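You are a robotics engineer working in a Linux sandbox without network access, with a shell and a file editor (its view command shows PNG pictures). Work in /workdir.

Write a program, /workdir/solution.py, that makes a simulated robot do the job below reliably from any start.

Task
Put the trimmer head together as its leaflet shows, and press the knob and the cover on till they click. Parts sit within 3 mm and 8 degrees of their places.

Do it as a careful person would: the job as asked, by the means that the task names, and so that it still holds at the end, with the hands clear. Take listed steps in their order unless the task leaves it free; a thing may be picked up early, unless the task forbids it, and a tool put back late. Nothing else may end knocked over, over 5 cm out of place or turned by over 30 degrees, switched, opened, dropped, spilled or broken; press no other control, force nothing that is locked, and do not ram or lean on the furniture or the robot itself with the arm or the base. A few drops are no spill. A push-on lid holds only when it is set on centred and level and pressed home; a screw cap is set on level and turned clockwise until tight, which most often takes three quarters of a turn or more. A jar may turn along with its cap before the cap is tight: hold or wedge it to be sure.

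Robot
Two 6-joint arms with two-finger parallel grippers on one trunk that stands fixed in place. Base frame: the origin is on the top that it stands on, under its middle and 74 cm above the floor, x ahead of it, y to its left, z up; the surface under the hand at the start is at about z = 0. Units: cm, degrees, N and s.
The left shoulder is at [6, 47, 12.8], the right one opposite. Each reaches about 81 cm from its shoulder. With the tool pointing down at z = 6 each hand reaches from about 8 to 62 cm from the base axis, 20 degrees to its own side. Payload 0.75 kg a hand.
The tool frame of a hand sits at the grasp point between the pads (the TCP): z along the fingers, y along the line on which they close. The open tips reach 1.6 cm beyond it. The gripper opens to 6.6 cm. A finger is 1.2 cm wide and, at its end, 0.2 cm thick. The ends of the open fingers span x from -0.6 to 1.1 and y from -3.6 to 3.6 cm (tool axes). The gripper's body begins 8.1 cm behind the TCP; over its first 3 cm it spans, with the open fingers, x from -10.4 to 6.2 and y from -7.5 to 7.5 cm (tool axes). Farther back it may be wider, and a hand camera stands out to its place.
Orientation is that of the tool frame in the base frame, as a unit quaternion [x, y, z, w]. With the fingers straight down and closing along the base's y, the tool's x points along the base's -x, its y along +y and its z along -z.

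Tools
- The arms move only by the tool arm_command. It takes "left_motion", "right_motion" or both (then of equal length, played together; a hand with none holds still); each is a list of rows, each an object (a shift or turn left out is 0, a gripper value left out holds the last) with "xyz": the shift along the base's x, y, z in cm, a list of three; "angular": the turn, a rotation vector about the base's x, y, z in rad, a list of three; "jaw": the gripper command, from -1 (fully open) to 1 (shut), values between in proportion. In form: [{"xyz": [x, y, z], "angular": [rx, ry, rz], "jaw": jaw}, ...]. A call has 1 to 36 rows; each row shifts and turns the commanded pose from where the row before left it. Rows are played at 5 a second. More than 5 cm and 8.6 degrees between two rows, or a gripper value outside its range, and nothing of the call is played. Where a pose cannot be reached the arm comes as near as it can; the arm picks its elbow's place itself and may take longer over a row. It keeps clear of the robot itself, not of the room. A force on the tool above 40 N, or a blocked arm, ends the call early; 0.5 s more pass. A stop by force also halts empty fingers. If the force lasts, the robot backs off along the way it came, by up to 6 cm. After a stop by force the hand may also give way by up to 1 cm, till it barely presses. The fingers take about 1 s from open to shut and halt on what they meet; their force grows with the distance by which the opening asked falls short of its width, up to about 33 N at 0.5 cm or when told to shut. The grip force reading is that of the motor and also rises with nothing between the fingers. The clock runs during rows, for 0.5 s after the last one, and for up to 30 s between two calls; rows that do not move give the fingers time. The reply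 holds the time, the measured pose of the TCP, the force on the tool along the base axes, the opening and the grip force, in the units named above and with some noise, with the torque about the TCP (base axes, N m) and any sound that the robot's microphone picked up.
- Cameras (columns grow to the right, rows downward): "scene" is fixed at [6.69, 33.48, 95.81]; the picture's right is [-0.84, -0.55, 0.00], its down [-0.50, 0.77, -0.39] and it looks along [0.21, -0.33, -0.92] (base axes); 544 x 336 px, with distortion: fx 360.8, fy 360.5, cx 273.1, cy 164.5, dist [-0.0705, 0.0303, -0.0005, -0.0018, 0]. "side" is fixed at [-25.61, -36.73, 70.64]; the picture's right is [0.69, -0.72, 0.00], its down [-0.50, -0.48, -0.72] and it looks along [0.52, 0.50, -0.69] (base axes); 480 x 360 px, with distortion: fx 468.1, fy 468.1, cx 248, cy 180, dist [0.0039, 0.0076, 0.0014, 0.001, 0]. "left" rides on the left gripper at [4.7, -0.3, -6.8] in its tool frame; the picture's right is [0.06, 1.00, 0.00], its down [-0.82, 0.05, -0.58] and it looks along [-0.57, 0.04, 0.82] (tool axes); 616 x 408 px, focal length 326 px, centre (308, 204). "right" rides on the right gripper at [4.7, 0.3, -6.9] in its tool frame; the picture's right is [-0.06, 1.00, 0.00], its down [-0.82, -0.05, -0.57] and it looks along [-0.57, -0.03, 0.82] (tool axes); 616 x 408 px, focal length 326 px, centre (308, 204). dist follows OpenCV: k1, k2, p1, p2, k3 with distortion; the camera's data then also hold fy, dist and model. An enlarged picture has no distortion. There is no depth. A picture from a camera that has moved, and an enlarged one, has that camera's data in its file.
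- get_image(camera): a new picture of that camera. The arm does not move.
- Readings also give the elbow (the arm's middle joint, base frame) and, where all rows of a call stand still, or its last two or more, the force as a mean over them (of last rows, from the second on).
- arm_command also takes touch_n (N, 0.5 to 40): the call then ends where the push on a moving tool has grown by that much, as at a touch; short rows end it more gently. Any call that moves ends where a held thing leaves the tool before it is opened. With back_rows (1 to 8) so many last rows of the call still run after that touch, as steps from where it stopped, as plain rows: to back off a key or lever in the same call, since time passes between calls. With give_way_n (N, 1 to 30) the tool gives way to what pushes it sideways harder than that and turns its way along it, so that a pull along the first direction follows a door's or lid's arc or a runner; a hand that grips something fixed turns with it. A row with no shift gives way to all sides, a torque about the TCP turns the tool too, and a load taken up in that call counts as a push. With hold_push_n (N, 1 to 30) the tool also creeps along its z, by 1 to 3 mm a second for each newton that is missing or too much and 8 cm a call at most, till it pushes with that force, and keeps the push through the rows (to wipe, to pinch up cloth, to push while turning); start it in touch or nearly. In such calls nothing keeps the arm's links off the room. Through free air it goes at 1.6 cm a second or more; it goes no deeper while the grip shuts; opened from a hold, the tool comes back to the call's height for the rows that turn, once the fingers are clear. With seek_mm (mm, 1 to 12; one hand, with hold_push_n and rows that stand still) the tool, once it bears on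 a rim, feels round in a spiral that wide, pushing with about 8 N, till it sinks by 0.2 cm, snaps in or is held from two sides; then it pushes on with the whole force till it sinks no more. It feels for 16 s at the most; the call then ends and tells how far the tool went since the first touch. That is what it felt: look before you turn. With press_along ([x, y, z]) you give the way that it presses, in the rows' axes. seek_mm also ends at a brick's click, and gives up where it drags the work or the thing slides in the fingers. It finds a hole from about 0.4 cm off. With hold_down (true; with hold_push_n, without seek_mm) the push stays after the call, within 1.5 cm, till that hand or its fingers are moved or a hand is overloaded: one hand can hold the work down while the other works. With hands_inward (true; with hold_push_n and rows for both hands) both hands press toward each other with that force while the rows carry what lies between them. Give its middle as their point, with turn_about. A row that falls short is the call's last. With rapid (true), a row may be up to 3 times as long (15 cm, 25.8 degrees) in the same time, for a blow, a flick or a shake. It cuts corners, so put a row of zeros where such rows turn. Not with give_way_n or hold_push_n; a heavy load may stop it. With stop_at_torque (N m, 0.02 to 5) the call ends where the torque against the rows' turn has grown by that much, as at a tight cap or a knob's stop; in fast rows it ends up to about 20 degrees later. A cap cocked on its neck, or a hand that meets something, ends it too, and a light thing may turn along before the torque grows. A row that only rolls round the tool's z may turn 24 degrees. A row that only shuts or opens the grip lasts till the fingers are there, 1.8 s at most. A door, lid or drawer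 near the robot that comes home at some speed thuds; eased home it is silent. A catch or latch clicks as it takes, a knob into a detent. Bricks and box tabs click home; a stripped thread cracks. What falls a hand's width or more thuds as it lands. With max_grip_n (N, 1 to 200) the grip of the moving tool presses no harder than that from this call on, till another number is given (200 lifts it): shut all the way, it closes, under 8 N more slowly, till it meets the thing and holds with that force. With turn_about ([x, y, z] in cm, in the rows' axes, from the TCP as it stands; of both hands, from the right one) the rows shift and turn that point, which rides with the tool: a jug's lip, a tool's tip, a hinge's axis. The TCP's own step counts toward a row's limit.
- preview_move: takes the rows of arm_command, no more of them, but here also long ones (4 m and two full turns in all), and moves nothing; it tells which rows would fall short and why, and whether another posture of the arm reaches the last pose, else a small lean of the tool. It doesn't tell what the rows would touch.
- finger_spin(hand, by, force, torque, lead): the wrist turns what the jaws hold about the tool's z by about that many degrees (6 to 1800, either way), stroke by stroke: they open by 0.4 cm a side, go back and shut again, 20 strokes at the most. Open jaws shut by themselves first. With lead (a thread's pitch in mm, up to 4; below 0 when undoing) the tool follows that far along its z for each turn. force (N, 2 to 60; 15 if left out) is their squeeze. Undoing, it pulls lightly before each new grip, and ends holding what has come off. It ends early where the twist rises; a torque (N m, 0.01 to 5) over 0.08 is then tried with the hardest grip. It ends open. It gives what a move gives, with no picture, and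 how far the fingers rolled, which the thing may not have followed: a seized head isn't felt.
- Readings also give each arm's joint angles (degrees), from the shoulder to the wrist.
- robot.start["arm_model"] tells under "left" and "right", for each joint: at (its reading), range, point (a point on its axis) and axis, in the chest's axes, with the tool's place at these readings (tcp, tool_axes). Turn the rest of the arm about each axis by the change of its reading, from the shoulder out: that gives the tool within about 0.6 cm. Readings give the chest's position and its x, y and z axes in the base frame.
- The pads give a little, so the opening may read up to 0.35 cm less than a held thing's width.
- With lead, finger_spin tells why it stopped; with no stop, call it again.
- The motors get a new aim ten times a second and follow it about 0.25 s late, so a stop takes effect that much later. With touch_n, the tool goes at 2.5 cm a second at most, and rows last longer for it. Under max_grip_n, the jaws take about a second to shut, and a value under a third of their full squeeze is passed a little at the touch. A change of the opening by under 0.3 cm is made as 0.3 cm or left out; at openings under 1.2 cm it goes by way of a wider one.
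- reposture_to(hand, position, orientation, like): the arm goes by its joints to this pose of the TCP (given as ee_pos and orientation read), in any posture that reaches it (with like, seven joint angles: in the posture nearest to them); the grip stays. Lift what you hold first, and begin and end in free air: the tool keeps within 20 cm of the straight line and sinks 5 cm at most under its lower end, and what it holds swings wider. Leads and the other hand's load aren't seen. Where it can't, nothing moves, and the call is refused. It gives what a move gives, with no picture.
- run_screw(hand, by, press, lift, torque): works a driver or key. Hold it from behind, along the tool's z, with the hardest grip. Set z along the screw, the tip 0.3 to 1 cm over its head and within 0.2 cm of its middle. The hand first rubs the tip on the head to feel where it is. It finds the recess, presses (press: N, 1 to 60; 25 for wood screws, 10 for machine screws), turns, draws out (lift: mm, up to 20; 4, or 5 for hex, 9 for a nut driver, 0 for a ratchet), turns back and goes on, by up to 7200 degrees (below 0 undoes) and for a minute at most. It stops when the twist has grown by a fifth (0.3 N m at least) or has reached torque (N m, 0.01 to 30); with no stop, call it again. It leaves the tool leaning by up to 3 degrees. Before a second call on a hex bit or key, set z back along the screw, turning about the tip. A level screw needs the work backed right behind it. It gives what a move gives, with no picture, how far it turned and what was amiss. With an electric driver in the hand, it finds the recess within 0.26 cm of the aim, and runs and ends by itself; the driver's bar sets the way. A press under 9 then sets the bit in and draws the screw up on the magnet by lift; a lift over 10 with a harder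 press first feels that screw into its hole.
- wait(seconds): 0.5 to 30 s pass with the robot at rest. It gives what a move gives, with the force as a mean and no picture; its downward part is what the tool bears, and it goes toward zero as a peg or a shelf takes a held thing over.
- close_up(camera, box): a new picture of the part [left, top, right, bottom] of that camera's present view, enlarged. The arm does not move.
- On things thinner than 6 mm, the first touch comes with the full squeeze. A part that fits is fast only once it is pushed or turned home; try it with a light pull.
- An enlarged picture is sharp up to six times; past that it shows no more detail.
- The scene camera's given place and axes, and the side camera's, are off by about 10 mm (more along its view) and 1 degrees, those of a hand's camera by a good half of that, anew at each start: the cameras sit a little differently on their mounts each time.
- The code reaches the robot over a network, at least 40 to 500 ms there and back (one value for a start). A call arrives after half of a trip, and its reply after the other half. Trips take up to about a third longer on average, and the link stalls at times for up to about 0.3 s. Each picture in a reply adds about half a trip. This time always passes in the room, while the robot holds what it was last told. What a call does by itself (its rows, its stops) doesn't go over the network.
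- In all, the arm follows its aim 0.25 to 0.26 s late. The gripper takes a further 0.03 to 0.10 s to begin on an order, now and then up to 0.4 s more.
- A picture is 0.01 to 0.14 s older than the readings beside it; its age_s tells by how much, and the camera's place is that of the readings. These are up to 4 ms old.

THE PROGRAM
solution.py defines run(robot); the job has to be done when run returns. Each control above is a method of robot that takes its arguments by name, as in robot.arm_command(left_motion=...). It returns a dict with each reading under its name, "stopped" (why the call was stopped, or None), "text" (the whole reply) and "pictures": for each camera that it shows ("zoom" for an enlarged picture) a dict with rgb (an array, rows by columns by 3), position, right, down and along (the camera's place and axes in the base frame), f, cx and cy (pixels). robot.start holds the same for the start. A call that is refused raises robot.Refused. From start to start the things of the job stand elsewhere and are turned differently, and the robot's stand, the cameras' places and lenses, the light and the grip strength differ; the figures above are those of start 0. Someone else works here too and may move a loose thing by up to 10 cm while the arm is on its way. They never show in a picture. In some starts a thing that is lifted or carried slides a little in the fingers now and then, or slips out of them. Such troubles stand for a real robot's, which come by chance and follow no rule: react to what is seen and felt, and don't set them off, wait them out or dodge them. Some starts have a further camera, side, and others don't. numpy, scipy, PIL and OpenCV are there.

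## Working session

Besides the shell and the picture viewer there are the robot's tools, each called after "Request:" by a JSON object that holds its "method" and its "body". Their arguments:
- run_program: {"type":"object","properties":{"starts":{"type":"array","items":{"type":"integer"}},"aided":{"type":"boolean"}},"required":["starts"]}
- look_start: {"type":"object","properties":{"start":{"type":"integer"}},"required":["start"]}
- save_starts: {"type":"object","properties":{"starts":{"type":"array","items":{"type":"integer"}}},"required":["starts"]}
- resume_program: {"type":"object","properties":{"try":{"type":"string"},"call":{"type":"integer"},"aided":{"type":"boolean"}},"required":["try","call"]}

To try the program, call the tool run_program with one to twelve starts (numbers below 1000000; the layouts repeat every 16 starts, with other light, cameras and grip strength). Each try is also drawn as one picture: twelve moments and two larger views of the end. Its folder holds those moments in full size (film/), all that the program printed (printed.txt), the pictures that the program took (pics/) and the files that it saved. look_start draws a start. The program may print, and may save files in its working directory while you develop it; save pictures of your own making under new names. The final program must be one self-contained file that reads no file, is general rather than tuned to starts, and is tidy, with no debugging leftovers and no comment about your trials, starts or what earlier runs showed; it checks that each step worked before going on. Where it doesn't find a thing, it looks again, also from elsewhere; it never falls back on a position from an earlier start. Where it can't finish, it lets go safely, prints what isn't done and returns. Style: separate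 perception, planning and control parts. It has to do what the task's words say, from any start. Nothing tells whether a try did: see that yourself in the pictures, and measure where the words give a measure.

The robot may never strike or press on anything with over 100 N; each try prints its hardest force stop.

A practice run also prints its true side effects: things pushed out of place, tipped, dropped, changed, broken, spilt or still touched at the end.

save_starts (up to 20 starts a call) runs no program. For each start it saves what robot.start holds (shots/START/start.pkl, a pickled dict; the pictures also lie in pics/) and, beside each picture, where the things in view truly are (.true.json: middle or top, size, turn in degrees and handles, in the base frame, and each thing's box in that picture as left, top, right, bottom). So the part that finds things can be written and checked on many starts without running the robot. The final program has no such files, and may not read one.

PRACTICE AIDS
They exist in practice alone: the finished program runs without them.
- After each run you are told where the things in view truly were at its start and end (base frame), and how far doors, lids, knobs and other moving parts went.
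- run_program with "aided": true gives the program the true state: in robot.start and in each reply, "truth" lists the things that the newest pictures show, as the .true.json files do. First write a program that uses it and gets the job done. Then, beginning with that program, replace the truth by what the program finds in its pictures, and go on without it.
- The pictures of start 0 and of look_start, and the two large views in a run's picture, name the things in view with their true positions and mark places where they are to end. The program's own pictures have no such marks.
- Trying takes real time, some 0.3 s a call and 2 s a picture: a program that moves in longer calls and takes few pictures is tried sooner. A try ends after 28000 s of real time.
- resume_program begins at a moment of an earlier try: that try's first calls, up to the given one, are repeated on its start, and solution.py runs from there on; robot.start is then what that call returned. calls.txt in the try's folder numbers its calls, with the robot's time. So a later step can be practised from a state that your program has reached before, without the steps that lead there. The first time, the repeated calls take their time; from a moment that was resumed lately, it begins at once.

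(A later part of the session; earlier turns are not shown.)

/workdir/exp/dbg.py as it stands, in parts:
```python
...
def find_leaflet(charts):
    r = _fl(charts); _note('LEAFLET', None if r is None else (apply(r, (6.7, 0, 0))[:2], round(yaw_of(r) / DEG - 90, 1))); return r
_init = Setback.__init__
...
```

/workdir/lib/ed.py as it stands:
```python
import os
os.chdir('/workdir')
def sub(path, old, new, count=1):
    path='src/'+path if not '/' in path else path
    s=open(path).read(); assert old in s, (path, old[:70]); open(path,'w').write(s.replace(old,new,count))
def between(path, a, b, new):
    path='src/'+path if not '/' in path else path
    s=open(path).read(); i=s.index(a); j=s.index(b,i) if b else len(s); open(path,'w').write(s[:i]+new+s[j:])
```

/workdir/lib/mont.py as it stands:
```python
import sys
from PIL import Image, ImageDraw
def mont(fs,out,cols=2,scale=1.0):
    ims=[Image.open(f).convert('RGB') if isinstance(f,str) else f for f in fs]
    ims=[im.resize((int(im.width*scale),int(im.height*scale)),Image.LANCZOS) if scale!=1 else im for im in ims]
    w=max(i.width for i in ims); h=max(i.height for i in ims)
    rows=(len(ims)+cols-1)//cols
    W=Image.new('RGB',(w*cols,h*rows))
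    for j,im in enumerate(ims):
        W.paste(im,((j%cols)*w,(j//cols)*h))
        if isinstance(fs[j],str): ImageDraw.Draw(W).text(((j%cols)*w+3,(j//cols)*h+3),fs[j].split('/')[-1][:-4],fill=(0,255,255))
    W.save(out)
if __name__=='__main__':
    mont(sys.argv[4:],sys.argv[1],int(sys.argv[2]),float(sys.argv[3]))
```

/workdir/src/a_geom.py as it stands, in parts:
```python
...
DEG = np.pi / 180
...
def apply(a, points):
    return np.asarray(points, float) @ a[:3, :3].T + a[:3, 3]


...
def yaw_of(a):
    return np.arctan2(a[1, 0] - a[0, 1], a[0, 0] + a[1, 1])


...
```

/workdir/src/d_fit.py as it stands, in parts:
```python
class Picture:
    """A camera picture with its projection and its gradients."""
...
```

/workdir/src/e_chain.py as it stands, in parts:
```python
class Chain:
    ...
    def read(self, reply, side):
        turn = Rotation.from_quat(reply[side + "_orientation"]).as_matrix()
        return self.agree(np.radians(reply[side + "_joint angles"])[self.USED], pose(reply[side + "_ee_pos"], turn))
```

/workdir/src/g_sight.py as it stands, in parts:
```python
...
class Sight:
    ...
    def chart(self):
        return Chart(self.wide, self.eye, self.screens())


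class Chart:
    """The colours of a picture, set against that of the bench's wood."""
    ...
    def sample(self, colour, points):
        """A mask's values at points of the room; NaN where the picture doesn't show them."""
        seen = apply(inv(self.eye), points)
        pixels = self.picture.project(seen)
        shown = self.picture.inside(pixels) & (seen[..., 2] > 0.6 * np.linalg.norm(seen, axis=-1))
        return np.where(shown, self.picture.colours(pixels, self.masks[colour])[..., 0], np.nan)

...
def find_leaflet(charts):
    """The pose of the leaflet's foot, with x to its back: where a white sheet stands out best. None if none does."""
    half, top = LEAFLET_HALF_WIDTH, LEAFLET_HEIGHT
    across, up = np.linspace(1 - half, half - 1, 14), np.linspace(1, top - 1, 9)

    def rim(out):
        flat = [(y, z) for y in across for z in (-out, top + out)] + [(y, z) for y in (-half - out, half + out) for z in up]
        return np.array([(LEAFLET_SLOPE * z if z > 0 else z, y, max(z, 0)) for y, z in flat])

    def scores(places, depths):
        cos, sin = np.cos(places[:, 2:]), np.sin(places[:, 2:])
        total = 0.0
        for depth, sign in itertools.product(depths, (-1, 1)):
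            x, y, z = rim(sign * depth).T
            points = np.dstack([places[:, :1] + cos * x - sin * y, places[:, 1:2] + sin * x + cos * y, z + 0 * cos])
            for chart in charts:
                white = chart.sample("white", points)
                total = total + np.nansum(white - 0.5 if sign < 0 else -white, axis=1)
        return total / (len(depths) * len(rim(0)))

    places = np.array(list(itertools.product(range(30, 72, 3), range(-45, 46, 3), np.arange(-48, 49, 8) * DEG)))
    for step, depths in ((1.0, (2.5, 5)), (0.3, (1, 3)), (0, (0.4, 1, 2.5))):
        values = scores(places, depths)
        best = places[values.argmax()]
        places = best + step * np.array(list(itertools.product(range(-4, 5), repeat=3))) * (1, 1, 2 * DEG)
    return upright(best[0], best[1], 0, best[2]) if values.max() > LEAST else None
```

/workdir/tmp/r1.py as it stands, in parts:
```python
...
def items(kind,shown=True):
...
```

View /workdir/tmp/m.png

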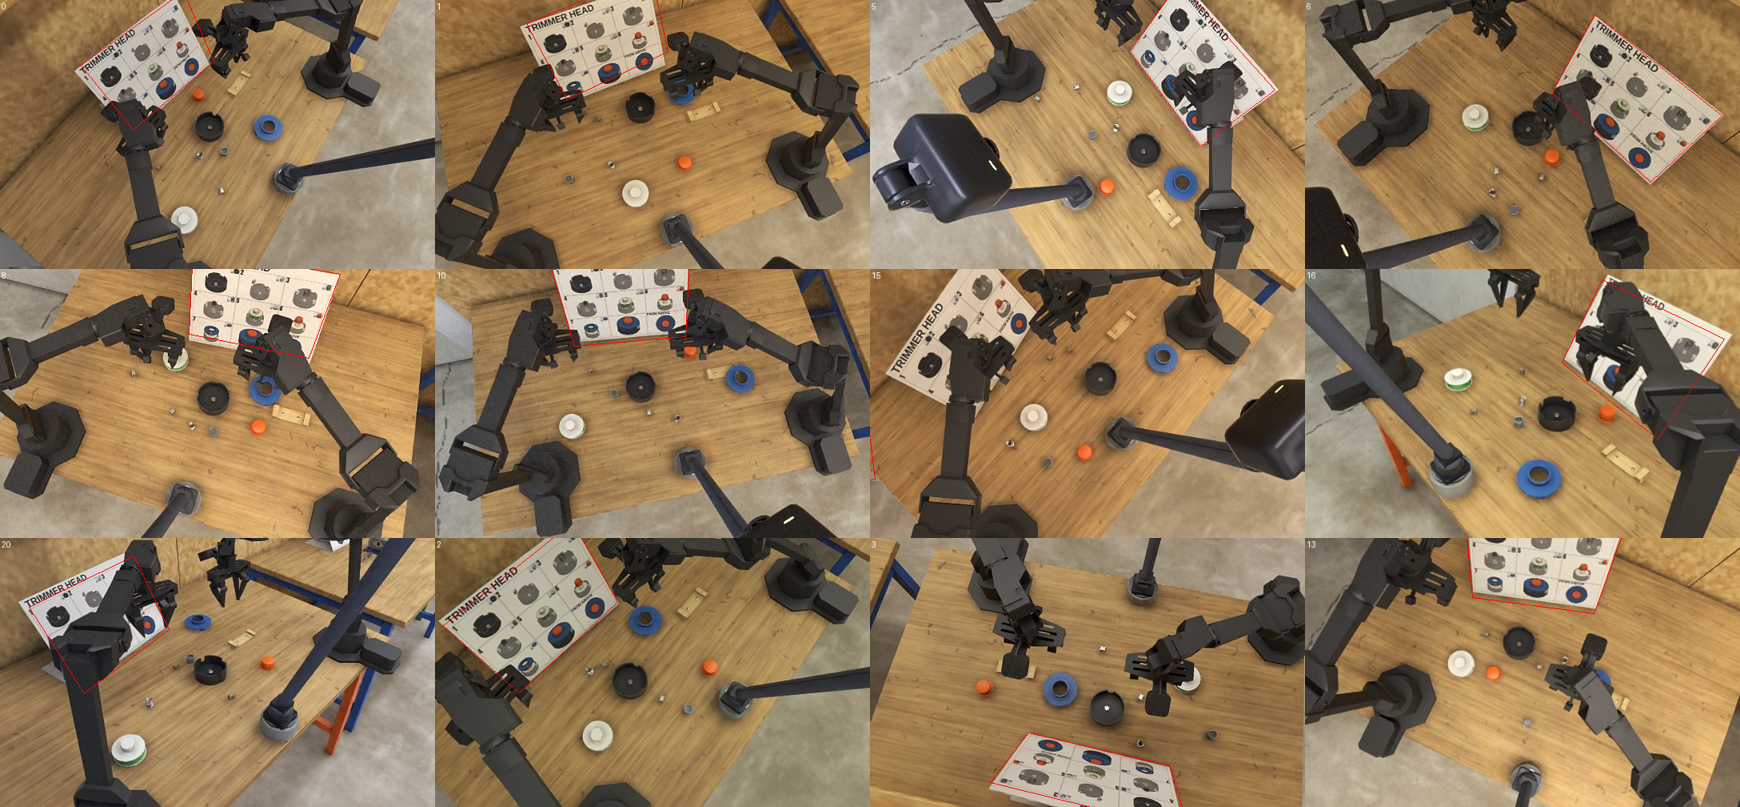

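```bash
cd /workdir && python3 - <<'E'
exec(open('/workdir/lib/ed.py').read())
sub('g_sight.py','values.max() > LEAST','values.max() > 0.15')
sub('g_sight.py','''                total = total + np.nansum(white - 0.5 if sign < 0 else -white, axis=1)''','''                total = total + np.nansum(white + chart.sample("metal", points) - 1 if sign < 0 else -white, axis=1)''')
sub('exp/dbg.py','(6.7, 0, 0)','(9.65, 0, 0)')
E
cat > tmp/t.py <<'E'
exec(open('lib/dev.py').read())
for s in range(32):
    st=pickle.load(open(f'shots/{s}/start.pkl','rb')); cs=[Chart(Picture(p),Picture(p).told) for c,p in st['pictures'].items() if c in('scene','side')]
    r=find_leaflet(cs); T=[t for f in glob.glob(f'shots/{s}/pics/*.true.json')+glob.glob(f'shots/{(s+16)%32}/pics/*.true.json') for t in json.load(open(f))['things'] if 'leaflet' in t['name']]
    print(s,None if r is None else (apply(r,(9.65,0,0))[:2]-(T[0]['centre'][:2] if T else 0)).round(1), '' if r is None or not T else round(yaw_of(r)/DEG-90-T[0]['yaw'],1),end=' | ')
E
python3 tmp/t.py; echo; for s in 8 0 4 7; do echo == $s; grep "LEAFLET " runs/025_start$s/notes.txt; done; grep -n -B12 -m1 SETBACK runs/025_start8/notes.txt | cut -c1-200;  grep -n -A12 -m1 SETBACK runs/025_start8/notes.txt | cut -c1-200
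```

```text
0 [-0.2 -0.3] -3.6 | 1 [ 2.7 -1.7] 2.8 | 2 [-0.3 -0.6] -1.2 | 3 [ 0.1 -0.9] -1.0 | 4 [1.1 0.3] 0.2 | 5 [2.  1.1] 0.4 | 6 [ 2.1 -0.7] 0.6 | 7 [0.4 1. ] 0.8 | 8 [ 0.3 -0.2] 0.2 | 9 [48.9  1.4]  | 10 [ 1.2 -0.4] -0.8 | 11 [0.8 0.2] -2.4 | 12 [ 1.8 -0.1] 0.8 | 13 [ 2.3 -0.7] 0.0 | 14 [ 0.1 -0.2] 0.8 | 15 [-0.1  1.1] 0.8 | 16 [ 1.8 -0. ] 0.6 | 17 [ 1.7 -2.4] 2.0 | 18 [-0.1 -1.5] -1.4 | 19 [ 1.4 -0.5] -1.0 | 20 [ 0.3 -1.3] 3.0 | 21 [1.  1.1] -1.4 | 22 [2.7 0.5] 0.0 | 23 [-0.6  1. ] -0.8 | 24 [ 0.7 -0.2] -1.0 | 25 [49.6  0.9]  | 26 [ 0.9 -0.8] 0.6 | 27 [ 0.5 -0.2] -1.4 | 28 [0.4 0.4] 1.2 | 29 [-0.5  0.4] 1.6 | 30 [-0.4  1. ] -2.8 | 31 [1.2 0.2] 0.8 | 
== 8
[7] LEAFLET None
[47] MEASURE_LEAFLET cpu 10
== 0
[7] LEAFLET (array([58.03, -3.93]), np.float64(-98.0))
[47] MEASURE_LEAFLET cpu 10
[53] LEAFLET (array([58.71, -5.12]), np.float64(-99.6))
== 4
[7] LEAFLET (array([62.88, 12.26]), np.float64(-79.2))
[47] MEASURE_LEAFLET cpu 11
[53] LEAFLET (array([63.19, 11.93]), np.float64(-79.4))
== 7
[7] LEAFLET (array([56.64, -7.09]), np.float64(-82.2))
[65] MEASURE_LEAFLET cpu 12
[70] LEAFLET None
227-[138] LET_GO left cpu 50
228-[139]     l 6r tip [32.47 -3.57  2.55] w2.26 [5.8, -11.5, -0.9]  
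229-[140]     l 6r tip [32.35 -3.48  4.64] w2.26 [-5.4, 10.3, -2.9]  
230-[140] CHECK left eyelet  cpu 50
231-[141]     l 14r tip [30.62  1.89 13.89] w6.59 [5.3, -10.8, 0.3]  
232-[143]   find#147 l housing REST 0.82 n629 at [31.85  1.29  0.02] yaw -82.4 d [-0.04  0.07  0.02] [-0.1  0.1 -0. ]
233-[144]   find#148 l eyelet SEAT 0.77 n324 at [32.51 -3.59  1.91] yaw 97.4 d [ 0.02 -0.08 -0.09] [-0.   0.4 -0.2]
234-[144] OVERVIEW cpu 54
235-[145]     l 26r tip [27.39 47.11 26.91] w6.59 [2.9, -0.8, 2.7]  
236-[147] TAKE left eyelet   cpu 56
237-[148]     l 22r tip [60.8  10.56  8.82] w6.58 [-8.6, 7.9, 1.5]  
238-[150]   find#149 l eyelet PROP 0.15 n254 at [65.25  9.3  -0.45] yaw 138.8 d [ 0.28  1.32 -1.26] [ 9.4 15.  -6.5]
239:[150] SETBACK the eyelet is not where it was
239:[150] SETBACK the eyelet is not where it was
240-[150] RECOVER cpu 56
241-[151]     l 6r tip [60.65 10.6  11.05] w6.59 [1.2, -1.2, -4.7]  
242-[152]     r 6r tip [ 27.85 -47.07  29.64] w6.59 [-5.1, 1.0, -6.8]  
243-[152] SEEK cpu 56
244-[153]     l 25r tip [58.4  16.47 21.62] w6.59 [0.6, 0.2, -4.6]  
245-[154] SCAN left cpu 56
246-[155]   find#150 l eyelet REST 0.56 n196 at [56.21 -5.2   0.  ] yaw 13.7 d [0.71 3.05 0.  ] [-0.  -0.  13.7]
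247-[155]   find#151 l hub REST 0.26 n288 at [55.65 -5.87 -0.  ] yaw 0.0 d [ 0.15  2.38 -0.  ] [-0.   0.2  0. ]
248-[155]   find#152 l spring REST 0.26 n464 at [56.02 -5.49 -0.  ] yaw 132.0 d [ 0.52  2.76 -0.  ] [  0.3   0.2 132. ]
249-[155]   find#153 l eyelet PROP 0.60 n199 at [56.01 -4.2   1.5 ] yaw 17.5 d [0.51 4.05 1.1 ] [ 4.9 14.6 17.4]
250-[155]   find#154 l hub PROP 0.25 n287 at [55.55 -7.38 -0.2 ] yaw 0.0 d [ 0.05  0.87 -0.6 ] [-4.2  4.4  0. ]
251-[155]   find#155 l spring PROP 0.30 n133 at [ 55.46 -10.43   1.38] yaw 153.4 d [-0.04 -2.18  0.98] [  8.9   0.5 153.1]
```

```bash
cd /workdir && echo == 0; grep -B14 -m1 SETBACK runs/025_start0/notes.txt | cut -c1-150; echo == 4; grep -B8 -m3 SETBACK runs/025_start4/notes.txt | cut -c1-150; echo == 7;  grep -B6 SETBACK runs/025_start7/notes.txt | cut -c1-150
```

```text
== 0
[375]     l 18r tip [21.05 29.82 12.49] w6.6 [3.0, -4.9, 0.3]  
[377]   find#143 l spool REST 0.76 n286 at [20.84 29.8   0.02] yaw -0.0 d [-0.06  0.02  0.02] [ 0. -0. -0.]
[378]     l 7r tip [20.96 29.85  5.21] w5.4 [0.1, 0.6, 1.8]  
[380]   find#144 l spool REST 0.77 n331 at [20.84 29.8   0.01] yaw -0.0 d [0.   0.01 0.01] [0.1 0.  0. ]
[381]     l 7r tip [20.87 29.84  2.99] w5.4 [0.4, 1.2, 1.6]  
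[382]   find#145 l spool REST 0.79 n312 at [20.82 29.83 -0.  ] yaw 0.0 d [-0.02  0.03 -0.  ] [0.2 0.  0. ]
[383]     l 6r tip [20.81 29.89  2.85] w3.32 [0.0, 2.6, 2.5]  
[384]   find#146 l spool REST 0.80 n300 at [20.89 29.89 -0.  ] yaw 0.0 d [ 0.07  0.06 -0.  ] [ 0.2 -0.   0. ]
[385]     l 5r tip [20.85 29.79  4.44] w3.32 [2.4, -1.1, -4.1]  part [20.95 29.77  1.58] t0.5 y0.0 
[385] FIT left  cpu 79
[386]     l 22r tip [31.83 -1.5   9.78] w3.32 [-4.8, 9.3, -2.0]  part [31.89 -1.53  6.93] t0.4 y-20.5 
[387]   find#147 l spool HELD 0.79 n302 at [31.86 -1.53  6.95] yaw -20.6 d [ 0.   -0.04  0.  ] [ 0.1 -0.2 -0. ]
[387]   find#148 l spool HELD 0.79 n302 at [31.86 -1.53  6.95] yaw -20.6 d [ 0.   -0.04  0.  ] [ 0.1 -0.2 -0. ]
[388]   find#149 l housing REST 0.00 n0 at [32.26 -1.42 -0.  ] yaw 99.6 d [-0.  0. -0.] [ 0. -0.  0.]
[388] SETBACK the housing is not where it was
== 4
[117]     l 6r tip [24.38 -1.51  2.55] w2.27 [-1.0, 7.3, -1.8]  
[118]     l 6r tip [24.35 -1.66  5.06] w2.27 [-0.8, 2.6, -4.7]  
[118] CHECK left eyelet  cpu 30
[119]     l 8r tip [28.43 -0.69 15.03] w6.6 [-7.3, 13.9, -4.6]  
[121]   find#72 l housing REST 0.76 n628 at [28.98 -2.66  0.01] yaw 167.0 d [-0.05 -0.05  0.01] [-0.1  0.  -0.8]
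[122]   find#73 l eyelet SEAT 0.84 n354 at [24.21 -1.6   1.78] yaw -12.9 d [-0.04 -0.04 -0.22] [-1.1 -0.   0.1]
[122] OVERVIEW cpu 32
[123]     l 28r tip [27.65 47.11 26.65] w6.6 [3.2, -0.9, 2.2]  
[125] SETBACK there is no way to take the eyelet
--
[141]   find#86 r eyelet PROP 0.45 n207 at [ 35.21 -29.14  -2.91] yaw 88.9 d [ 0.21 -0.14 -3.31] [ 1.1 -7.8 88.8]
[141]   find#87 r hub PROP 0.25 n365 at [ 34.7  -29.17  -0.14] yaw 0.0 d [-0.3  -0.17 -0.54] [ 8.8 -4.7  0. ]
[141]   find#88 r spring PROP 0.24 n481 at [ 34.87 -29.41   1.21] yaw -87.0 d [-0.13 -0.41  0.81] [ 14.8  -2.9 -86.5]
[141]   find#89 r eyelet PROP 0.61 n264 at [ 33.22 -29.34   0.33] yaw 77.0 d [-0.88 -0.34 -0.16] [  4.7 -25.8  87. ]
[141]   find#90 r hub PROP 0.42 n152 at [ 34.66 -29.91   0.9 ] yaw 89.2 d [-0.34 -0.91 -1.28] [ 71.7 -72.7  66.7]
[141]   find#91 r spring PROP 0.24 n494 at [ 34.76 -30.88   1.51] yaw -40.2 d [ 1.06 -1.88  0.53] [-96.4 -93.   44.1]
[141] OVERVIEW cpu 39
[142]     r 6r tip [ 27.53 -47.02  26.44] w6.6 [-0.4, 0.5, -5.3]  
[144] SETBACK there is no way to take the eyelet
--
[150]   find#104 r eyelet PROP 0.35 n206 at [ 35.05 -26.88  -0.06] yaw 3.5 d [ 1.55 -0.63 -0.46] [ 9.3 12.1  3.4]
[150]   find#105 r hub PROP 0.23 n362 at [ 32.97 -27.05  -0.35] yaw -0.0 d [-0.53 -0.8  -0.75] [ 1.6 -2.6 -0. ]
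[150]   find#106 r spring PROP 0.29 n535 at [ 32.85 -27.18   1.45] yaw 106.2 d [-0.65 -0.93  1.05] [ -3.  -15.2 105.6]
[150]   find#107 r eyelet PROP 0.65 n268 at [ 33.05 -27.99   0.57] yaw 80.2 d [ 0.45 -1.74  0.08] [ -0.7 -15.2  89.1]
[150]   find#108 r hub PROP 0.60 n186 at [ 34.55 -25.86   1.01] yaw -89.8 d [ 1.05  0.39 -1.17] [-62.3 -62.6 -73.2]
[150]   find#109 r spring PROP 0.23 n410 at [ 33.6  -27.16   0.7 ] yaw -10.2 d [ 1.4  -0.91 -0.29] [-11.   -6.5   0.1]
[150] OVERVIEW cpu 45
[151]     r 10r tip [ 27.57 -47.06  26.66] w6.6 [2.9, 1.5, 0.2]  
[153] SETBACK there is no way to take the eyelet
== 7
[127]   find#285 l spring PROP 0.30 n277 at [ 34.21 -18.22  -0.07] yaw 1.7 d [-0.24 -0.97 -1.06] [-1.3  5.4  2.9]
[127] OVERVIEW cpu 85
[128]     l 18r tip [27.55 47.04 26.65] w6.61 [4.1, -1.4, 4.7]  
[130] TAKE right eyelet   cpu 86
[131]     r 20r tip [ 33.85 -12.77   8.61] w6.61 [-6.5, -15.7, -1.6]  
[133]   find#286 r eyelet PROP 0.12 n255 at [ 33.34 -18.17   1.32] yaw -13.2 d [-1.07 -1.69  0.18] [ -4.7  10.  -11.8]
[133] SETBACK the eyelet is not where it was
--
[141]   find#307 r spring PROP 0.19 n534 at [ 50.83 -28.41   2.45] yaw -79.5 d [-0.67 -0.41  2.05] [  0.1  -4.5 -79.5]
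[141]   find#308 r eyelet PROP 0.69 n172 at [ 51.26 -27.71   1.57] yaw 7.0 d [0.66 0.29 1.09] [  1.4 -35.1   7.5]
[141]   find#309 r hub PROP 0.61 n163 at [ 52.7  -27.65   1.85] yaw -95.3 d [ 1.2   0.35 -0.33] [-79.8 -72.8 -67.3]
[141]   find#310 r spring PROP 0.26 n421 at [ 50.21 -27.76   1.82] yaw 124.2 d [0.01 0.24 0.83] [123.4   0.8   0.5]
[141] OVERVIEW cpu 91
[142]     r 15r tip [ 27.48 -47.08  26.57] w6.61 [2.6, 1.0, 1.3]  
[144] SETBACK there is no way to take the eyelet
--
[199]     l 5r tip [18.78 12.65  1.98] w0.88 [-0.6, 2.0, -4.4]  part [18.75 12.69  1.42] t0.2 y105.5 
[199] FIT left  cpu 134
[201]     l 38r tip [34.59 31.75  6.95] w0.88 [3.1, -2.3, -1.1]  part [34.64 31.72  6.39] t0.3 y-47.8 
[203]   find#477 l eyelet HELD 0.79 n290 at [34.75 31.73  6.12] yaw -47.2 d [ 0.02 -0.05 -0.26] [-1.5  0.4  0.6]
[203]   find#478 l eyelet HELD 0.76 n292 at [34.81 31.8   6.06] yaw -47.1 d [ 0.09  0.02 -0.31] [ 2.5 -3.6  0.7]
[203]   find#479 l housing REST 0.22 n258 at [37.1  28.92  0.  ] yaw 132.3 d [-0.82  0.83  0.  ] [-0.  -0.   0.2]
[203] SETBACK the housing is not where it was
[203] RECOVER cpu 135
[204]     l 6r tip [34.57 31.81 10.  ] w0.88 [0.7, -0.2, -3.2]  part [34.71 31.8   9.13] t4.9 y-46.9 
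[204] PUT left  cpu 135
[206]     l 37r tip [18.66 12.45  2.27] w0.88 [-1.5, 8.0, -0.3]  part [18.6  12.54  1.4 ] t0.6 y105.2 
[208]   find#480 l eyelet HELD 0.71 n299 at [18.66 12.51  1.4 ] yaw 105.0 d [ 0.05  0.02 -0.02] [ 0.8 -2.4 -0.2]
[208]   find#481 l eyelet HELD 0.67 n304 at [18.56 12.48  1.38] yaw 105.1 d [-0.06 -0.01 -0.04] [-0.6  2.8 -0.1]
[209] SETBACK the left arm stopped: out of reach
```

```bash
cd /workdir && ls && wc -l src/*.py && cat mk.sh && cat src/a_geom.py src/b_shape.py src/c_parts.py
```

```text
__pycache__
exp
lib
mk.sh
pics
runs
shots
show.py
solution.py
src
start0
tmp
  105 src/a_geom.py
   81 src/b_shape.py
  217 src/c_parts.py
  214 src/d_fit.py
   68 src/e_chain.py
   86 src/f_survey.py
  182 src/g_sight.py
  246 src/h_bench.py
  150 src/i_arm.py
  164 src/j_scout.py
  193 src/k_job.py
 1706 total
#!/bin/bash
cd /workdir; if [ -n "$1" ]; then cat src/*.py exp/log.py "$@" > solution.py; else cat src/*.py > solution.py; fi; python3 -m py_compile solution.py
import itertools
import re

import cv2
import numpy as np
from scipy.spatial.transform import Rotation

# ----------------------------------------------------------------------------
# Geometry: poses are 4 x 4 matrices, lengths are cm, angles are rad
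# ----------------------------------------------------------------------------

DEG = np.pi / 180
UP = np.array([0.0, 0.0, 1.0])


def rot(vector):
    return cv2.Rodrigues(np.asarray(vector, float).reshape(3, 1))[0]


def rotvec(matrix):
    return Rotation.from_matrix(matrix).as_rotvec()


def pose(place=(0, 0, 0), turn=None):
    out = np.eye(4)
    out[:3, 3] = place
    if turn is not None:
        out[:3, :3] = turn
    return out


def upright(x, y, z=0.0, yaw=0.0):
    return pose((x, y, z), rot(UP * yaw))


def raised(a, height):
    return pose(UP * height) @ a


def inv(a):
    return pose(-a[:3, :3].T @ a[:3, 3], a[:3, :3].T)


def apply(a, points):
    return np.asarray(points, float) @ a[:3, :3].T + a[:3, 3]


def twist(six):
    return pose(six[:3], rot(six[3:]))


def untwist(a):
    return np.r_[a[:3, 3], rotvec(a[:3, :3])]


def yaw_of(a):
    return np.arctan2(a[1, 0] - a[0, 1], a[0, 0] + a[1, 1])


def tilt_of(a):
    return np.arccos(np.clip(a[2, 2], -1, 1))


def lean_of(tool):
    return np.pi - tilt_of(tool)


def wrap(angle, period=2 * np.pi):
    return (angle + period / 2) % period - period / 2


def norm(vector):
    return float(np.linalg.norm(vector))


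def unit(vector):
    vector = np.asarray(vector, float)
    return vector / np.maximum(np.linalg.norm(vector, axis=-1, keepdims=True), 1e-12)


def polar(radius, angle):
    return np.stack([radius * np.cos(angle), radius * np.sin(angle)], -1)


def lifted(points, z):
    points = np.asarray(points, float)
    return np.column_stack([points, np.broadcast_to(z, len(points))])


def squared_up(matrix):
    u, _, v = np.linalg.svd(matrix)
    return u @ v


def gap(a, b):
    """The shift and the turn, in the outer frame's axes, that take pose a to pose b."""
    return np.r_[b[:3, 3] - a[:3, 3], rotvec(b[:3, :3] @ a[:3, :3].T)]


def adjoint(a):
    """Carries a twist from a pose's own frame to the outer one."""
    out = np.zeros((6, 6))
    out[:3, :3] = out[3:, 3:] = a[:3, :3]
    out[:3, 3:] = np.cross(a[:3, 3], a[:3, :3].T).T
    return out


class Shape:
    """A solid as a camera sees it: creases, round flanks, and faces that hide things."""

    def __init__(self):
        self.creases = np.zeros((0, 2, 3))
        self.flanks, self.wires = [], []
        self.faces = np.zeros((0, 3, 3))

    def line(self, points, closed=False):
        points = np.asarray(points, float)
        if closed:
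            points = np.vstack([points, points[:1]])
        self.creases = np.vstack([self.creases, np.stack([points[:-1], points[1:]], 1)])

    def strip(self, a, b, closed=False):
        a, b = np.asarray(a, float), np.asarray(b, float)
        if closed:
            a, b = np.vstack([a, a[:1]]), np.vstack([b, b[:1]])
        self.faces = np.vstack([self.faces, np.stack([a[:-1], a[1:], b[1:]], 1),
                                np.stack([a[:-1], b[1:], b[:-1]], 1)])

    def prism(self, foot, top, lines=True, corners=None):
        """A convex solid between two outlines."""
        foot, top = np.asarray(foot, float), np.asarray(top, float)
        self.strip(foot, top, closed=True)
        for outline in (foot, top):
            self.strip(outline[1:], outline[[0] * (len(outline) - 1)])
            if lines:
                self.line(outline, closed=True)
        if lines:
            for k in range(len(foot)) if corners is None else corners:
                self.line([foot[k], top[k]])

    def box(self, low, high, lines=True):
        outline = [(low[0], low[1]), (high[0], low[1]), (high[0], high[1]), (low[0], high[1])]
        self.prism(lifted(outline, low[2]), lifted(outline, high[2]), lines)

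    def ring(self, radius, z):
        self.line(lifted(polar(radius, np.arange(72) * 5 * DEG), z), closed=True)

    def turned(self, profile, rings, flanks=()):
        """A solid of revolution from (radius, z) points; rings and flanks index into them."""
        around = np.arange(36) * 10 * DEG
        circles = [lifted(polar(r, around), z) for r, z in profile]
        for a, b in zip(circles, circles[1:]):
            self.strip(a, b, closed=True)
        for k in rings:
            self.ring(*profile[k])
        self.flanks += [(*profile[k], *profile[k + 1]) for k in flanks]

    def wire(self, points, radius):
        """A round wire that runs about level."""
        self.wires.append((points, radius))
        across = unit(np.cross(np.gradient(points, axis=0), UP))
        lines = [points + 0.9 * radius * way for way in (across, UP, -across, -UP, across)]
        for a, b in zip(lines, lines[1:]):
            self.strip(a, b)

    def add(self, other, place):
        """Takes in another shape; one with round flanks must share this one's axis."""
        self.creases = np.vstack([self.creases, apply(place, other.creases)])
        self.faces = np.vstack([self.faces, apply(place, other.faces)])
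        self.wires += [(apply(place, points), radius) for points, radius in other.wires]
        self.flanks += [(r0, z0 + place[2, 3], r1, z1 + place[2, 3]) for r0, z0, r1, z1 in other.flanks]

    def segments(self, eye):
        """The creases and the outlines of the round faces, for an eye in the shape's frame."""
        out = [self.creases]
        for points, radius in self.wires:
            across = radius * unit(np.cross(np.gradient(points, axis=0), points - eye))
            out += [np.stack([line[:-1], line[1:]], 1) for line in (points + across, points - across)]
        away, bearing = np.hypot(eye[0], eye[1]), np.arctan2(eye[1], eye[0])
        for r0, z0, r1, z1 in self.flanks:
            ratio = (r0 + (r1 - r0) * (eye[2] - z0) / (z1 - z0)) / max(away, 1e-6)
            spread = np.arccos(np.clip(ratio, -1, 1))
            for angle in (bearing + spread, bearing - spread):
                foot = np.r_[polar(r0, angle), z0]
                out.append([[foot, np.r_[polar(r1, angle), z1] if abs(ratio) < 1 else foot]])
        return np.concatenate(out)


def housing_shape():
    """The x axis runs through the eyelet slots; the notches for the cover lie on the y axis."""
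    shape, rim, floor = Shape(), 3.8, 0.4
    for mirror in [(1, 1), (1, -1), (-1, 1), (-1, -1)]:
        walls, slots, notches = [], [], []
        for radius, flat, corner, foot in [(5.2, 5.05, 1.24, 0), (4.8, 4.65, 1.19, floor)]:
            notch = np.arccos(1.06 / radius)
            arc = polar(radius, np.linspace(np.arctan2(corner, flat), notch, 14))
            walls.append(np.vstack([(flat, 0.74), arc]) * mirror)
            slots.append(np.array([(flat, 0), (flat, 0.74)]) * mirror)
            notches.append(polar(radius, np.linspace(np.pi / 2, notch, 4)) * mirror)
            for outline, top in [(walls[-1], rim), (slots[-1], 2.0), (notches[-1], 2.9)]:
                shape.strip(lifted(outline, top), lifted(outline, foot))
                shape.line(lifted(outline, foot))
        for (outer, inner), top in [(walls, rim), (slots, 2.0), (notches, 2.9)]:
            shape.line(lifted(np.vstack([outer, inner[::-1]]), top), closed=top == rim)
            shape.strip(lifted(outer, top), lifted(inner, top))
            if top < rim:
                cheek = lifted([outer[-1], inner[-1]], top), lifted([outer[-1], inner[-1]], rim)
                shape.strip(*cheek)
                for edge in zip(*cheek):
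                    shape.line(edge)
    shape.turned([(0, floor), (4.85, floor)], [])
    shape.flanks.append((5.2, 0, 5.2, 2.9))
    post = polar(0.855, np.arange(6) * 60 * DEG)
    shape.prism(lifted(post, floor), lifted(post, 1.38), lines=False)
    shape.line(lifted(post, 1.38), closed=True)
    shape.turned([(0.74, 1.38), (0.6, 1.56), (0, 1.56)], [1])
    return shape


def eyelet_shape():
    """Two flanges with a web between them; the line's hole runs along x."""
    def section(x, half, corner):
        centres = [(half - corner, 1.8 - corner), (corner - half, 1.8 - corner), (corner - half, corner),
                   (half - corner, corner)]
        outline = np.vstack([polar(corner, (k + np.linspace(0, 1, 4)) * np.pi / 2) + c for k, c in enumerate(centres)])
        return np.roll(lifted(outline, x), 1, axis=1)

    shape = Shape()
    shape.prism(section(-0.24, 0.705, 0.05), section(0.24, 0.705, 0.05), corners=[])
    for side in (1, -1):
        shape.prism(section(0.24 * side, 1.0, 0.18), section(0.487 * side, 1.0, 0.18), corners=[])
        hole = polar(0.315, np.arange(24) * 15 * DEG) + (0, 0.9)
        shape.line(np.roll(lifted(hole, 0.488 * side), 1, axis=1), closed=True)
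        shape.line([(-0.24, 0.69 * side, 1.785), (0.24, 0.69 * side, 1.785)])
    return shape


def turned_shape(profile, rings, flanks):
    shape = Shape()
    shape.turned(profile, rings, flanks)
    return shape


def cover_shape():
    """The y axis runs through the two tabs and the pads that mark them."""
    shape = turned_shape([(2.305, 1.1), (4.9, 1.1), (4.9, 0.8), (5.2, 0.8), (5.2, 1.28), (2.7, 1.28), (2.7, 2.58),
                          (2.305, 2.58), (2.305, 1.1)], [0, 3, 4, 5, 6, 7], [3, 5])
    arc = np.linspace(-0.193, 0.193, 5) + np.pi / 2
    for side in (1, -1):
        shape.line(lifted(np.array([(0.67, 5.1), (0.67, 4.27), (-0.67, 4.27), (-0.67, 5.1)]) * side, 1.32))
        tab = np.vstack([polar(5.2, arc), polar(4.84, arc[::-1])]) * side
        shape.prism(lifted(tab, 0), lifted(tab, 0.8), lines=False)
        shape.line(lifted(tab, 0), closed=True)
        for k in (0, 4, 5, 9):
            shape.line([[*tab[k], 0], [*tab[k], 0.8]])
    return shape


def spring_shape():
    shape, turns = Shape(), np.arange(73) / 12
    heights = np.interp(turns, [0, 0.917, 5.083, 6], [0.122, 0.305, 2.295, 2.478])
    shape.wire(lifted(polar(0.896, turns * 2 * np.pi), heights), 0.101)
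    return shape


def hub_shape():
    return turned_shape([(0, 0), (1.3, 0), (1.3, 2.18), (1.14, 2.18), (1.054, 2.11), (1.054, 1.41), (0, 1.41)],
                        [1, 2, 3, 4, 5], [1])


def spool_shape():
    return turned_shape([(0, 3), (1.364, 3), (1.364, 0.16), (1.51, 0), (4.15, 0), (4.15, 0.32), (3.8, 0.32), (3.8, 2.3),
                         (4.15, 2.3), (4.15, 2.61), (1.7, 2.61), (1.7, 4.17), (1.55, 4.32), (0, 4.32)],
                        [2, 3, 4, 5, 8, 9, 10, 11, 12], [4, 8, 10])


def knob_shape():
    return turned_shape([(0, 1.7), (1.75, 1.7), (1.75, 0), (2.6, 0), (2.6, 0.19), (2.2, 0.19), (2.2, 2.3), (2.046, 2.62),
                         (1.2, 2.76), (0, 2.8)], [3, 4, 5, 7], [3, 5, 6])


def finger_shape(opening):
    """Both fingers, in the tool's frame."""
    shape = Shape()
    for side in (1, -1):
        def point(x, up, out=0.0):
            return x, side * (0.506 * opening - 0.027 + 0.099 * up + out), 1.6 - up

        def section(up, half, thick):
            return np.array([point(half, up), point(-half, up), point(-half, up, thick), point(half, up, thick)])

        tip, knuckle = section(0, 0.507, 0.163), section(4, 1.62, 1.6)
        shape.prism(tip, knuckle, lines=False)
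        shape.line(tip, closed=True)
        for k in (0, 1, 3):
            shape.line([tip[k], knuckle[k]])
        shape.line([point(0.63, 3.98, -0.002), point(0, 1.78, -0.002), point(-1.11, 5.78, -0.002)])
        sections = [knuckle, section(4.9, 1.9, 2.05), section(5.5, 2.8, 2.3), section(7.5, 2.9, 2.2)]
        for a, b in zip(sections, sections[1:]):
            shape.prism(a, b, lines=False)
    slant = pose((0.36, 0, 1.6), rot([0, 4.4 * DEG, 0])) @ pose((0, 0, -1.6))
    shape.faces, shape.creases = apply(slant, shape.faces), apply(slant, shape.creases)
    return shape


def hand_hull(opening):
    """Points all over the hand's outside, in the tool's frame."""
    sections = [(0, 0.51, 0.16), (0.7, 0.7, 0.41), (1.4, 0.9, 0.67), (2.2, 1.12, 0.95), (3, 1.35, 1.24), (4, 1.62, 1.6),
                (5.5, 2.8, 2.3), (7.5, 2.9, 2.2)]
    points = [(0.36 - 0.077 * up + along * half, side * (opening / 2 + 0.1 * up + out), 1.6 - up)
              for up, half, thick in sections for along in (-1, 0, 1) for side in (1, -1) for out in (0, thick)]
    for xs, ys, zs in [((-3.5, 0, 3.5), (-7.7, -4, 0, 4, 7.7), (-7.8, -12)), ((-10.6, -7), (-2.7, 2.7), (-9, -14)),
                       ((4, 6.4), (-1.4, 1.4), (-6, -9)), ((-4.5, 4.5), (-4.5, 4.5), (-17, -23))]:
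        points += itertools.product(xs, ys, zs)
    return np.array(points)


TIP = np.array([0.33, 0, 1.6])
WIDEST = 6.6


class Grasp:
    """A way to hold a part: its pose in the tool's frame, and its width between the pads."""

    def __init__(self, tips, width, yaw=0.0, lean=0.0, play=1.0):
        turn = rot(UP * yaw) @ rot([0, lean, 0]) @ np.diag([-1.0, 1, -1])
        self.hold = inv(pose(np.add(tips, 0.4 * abs(np.sin(lean)) * UP) - turn @ TIP, turn))
        self.width, self.opening = width, min(width + 2 * play, WIDEST)


def grasps(tips, width, yaws=(0,), most=50, play=1.0):
    """Grasps that lean by up to so many degrees about the line on which the fingers close."""
    return [Grasp(tips, width, yaw * DEG, lean * DEG, play) for yaw in yaws for lean in range(-most, most + 1, 10)]


def spins(count):
    return [upright(0, 0, 0, 2 * np.pi * k / count) for k in range(count)]


class Kind:
    """A kind of part.

    bulk: rings (inner radius, outer radius, foot, top) that enclose it
    alike: the poses in which it is the same as in its own
    period: the turn about its axis after which it looks the same; None for any
    seats: its poses in the housing's frame
    entry: how far above its seat it first meets the other parts
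    turns: the turns about its axis, in degrees, to try while it is held up on the way in
    """

    def __init__(self, name, shape, colour, bulk, alike, holds, period=None, seats=(), entry=0.0, turns=(0, 0, 0),
                 flips=False, clicks=False):
        self.name, self.shape, self.colour, self.bulk = name, shape, colour, np.array(bulk, float)
        self.grasps, self.period, self.seats, self.entry = holds, period, seats, entry
        self.turns, self.clicks = np.radians(turns), clicks
        self.radius, self.height = self.bulk[:, 1].max(), self.bulk[:, 3].max()
        self.middle = UP * self.height / 2
        flip = pose(UP * self.height, rot([np.pi, 0, 0]))
        self.alike = alike + [flip @ other for other in alike] * flips
        self.hull = np.vstack([lifted(polar(radius, np.arange(16) * np.pi / 8), z)
                               for _, radius, foot, top in bulk for z in (foot, top)] + [np.zeros(3)])

    def resting(self, at, turn=np.eye(3)):
        """Its pose on the bench, turned like this and with its middle over a point."""
        lowest = (self.shape.faces @ turn[2]).min()
        return pose(np.r_[at[:2] - (turn @ self.middle)[:2], -lowest], turn)

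    def standing(self, at):
        """Guesses at its pose when upright; large parts need but one, since their round edges fit in any turn."""
        yaws = np.arange(12) * self.period / 12 if self.period and self.radius < 3 else [0.0]
        return [upright(at[0], at[1], 0, yaw) for yaw in yaws]

    def toppled(self, at):
        """Guesses at its pose when it has fallen over."""
        side = rot([0, np.pi / 2, 0])
        if self is EYELET:
            turns = [(side, 12, np.pi), (rot([np.pi / 2, 0, 0]), 12, np.pi)]
        elif self is SPRING:
            turns = [(side @ spin[:3, :3], 12, np.pi) for spin in spins(3)]
        else:
            turns = [(side @ side, 1, 0), (side, 24, 2 * np.pi)] if self.radius < 3 else []
        return [self.resting(at, rot(UP * span * k / count) @ turn) for turn, count, span in turns for k in range(count)]


HOUSING = Kind("housing", housing_shape(), "black", [(4.65, 5.2, 0, 3.8), (0, 5.2, 0, 0.4), (0, 0.86, 0, 1.56)], spins(2),
               sum((grasps([*polar(5.0, at * DEG), 2.1], 0.4, [at + 90, at - 90], 30, 0.7) for at in (30, 58, 122, 150)), []),
               np.pi)
EYELET = Kind("eyelet", eyelet_shape(), "metal", [(0, 1.0, 0, 1.8)], spins(2),
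              grasps(0.6 * UP, 0.975, [90]) + grasps(0.6 * UP, 2.0), np.pi,
              [upright(4.85, 0, 2.0), upright(-4.85, 0, 2.0)], 1.8, flips=True)
HUB = Kind("hub", hub_shape(), "metal", [(0, 1.3, 0, 2.2)], spins(24), grasps(0.8 * UP, 2.6, play=0.8),
           None, [upright(0, 0, 0.4)], 1.16, [-32, *range(-32, 33, 4)])
SPRING = Kind("spring", spring_shape(), "metal", [(0, 1.0, 0, 2.6)], spins(24), grasps(1.2 * UP, 2.0, play=0.8),
              2 * np.pi, [upright(0, 0, 1.81)], 0.77, flips=True)
SPOOL = Kind("spool", spool_shape(), "white", [(0, 4.15, 0, 2.6), (0, 1.7, 0, 4.3)], spins(24), grasps(2.95 * UP, 3.4, most=40),
             None, [upright(0, 0, 0.95)], 3.46)
KNOB = Kind("knob", knob_shape(), "orange", [(0, 2.6, 0, 0.2), (0, 2.2, 0, 2.8)], spins(24), grasps(0.9 * UP, 4.4),
            None, [upright(0, 0, 3.56)], 1.75, clicks=True)
COVER = Kind("cover", cover_shape(), "blue", [(0, 5.2, 0, 1.3), (0, 2.7, 0, 2.6)], spins(2),
             grasps(1.6 * UP, 5.4, range(0, 180, 30), 40), np.pi, [upright(0, 0, 3.0)], 2.3,
             (0, 0, 1.5, -1.5, 3, -3), clicks=True)
LEAFLET_HALF_WIDTH, LEAFLET_HEIGHT, LEAFLET_SLOPE = 21.0, 26.5, 0.506
STEPS = [(kind, seat) for kind in (EYELET, HUB, SPRING, SPOOL, KNOB, COVER) for seat in kind.seats]
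```

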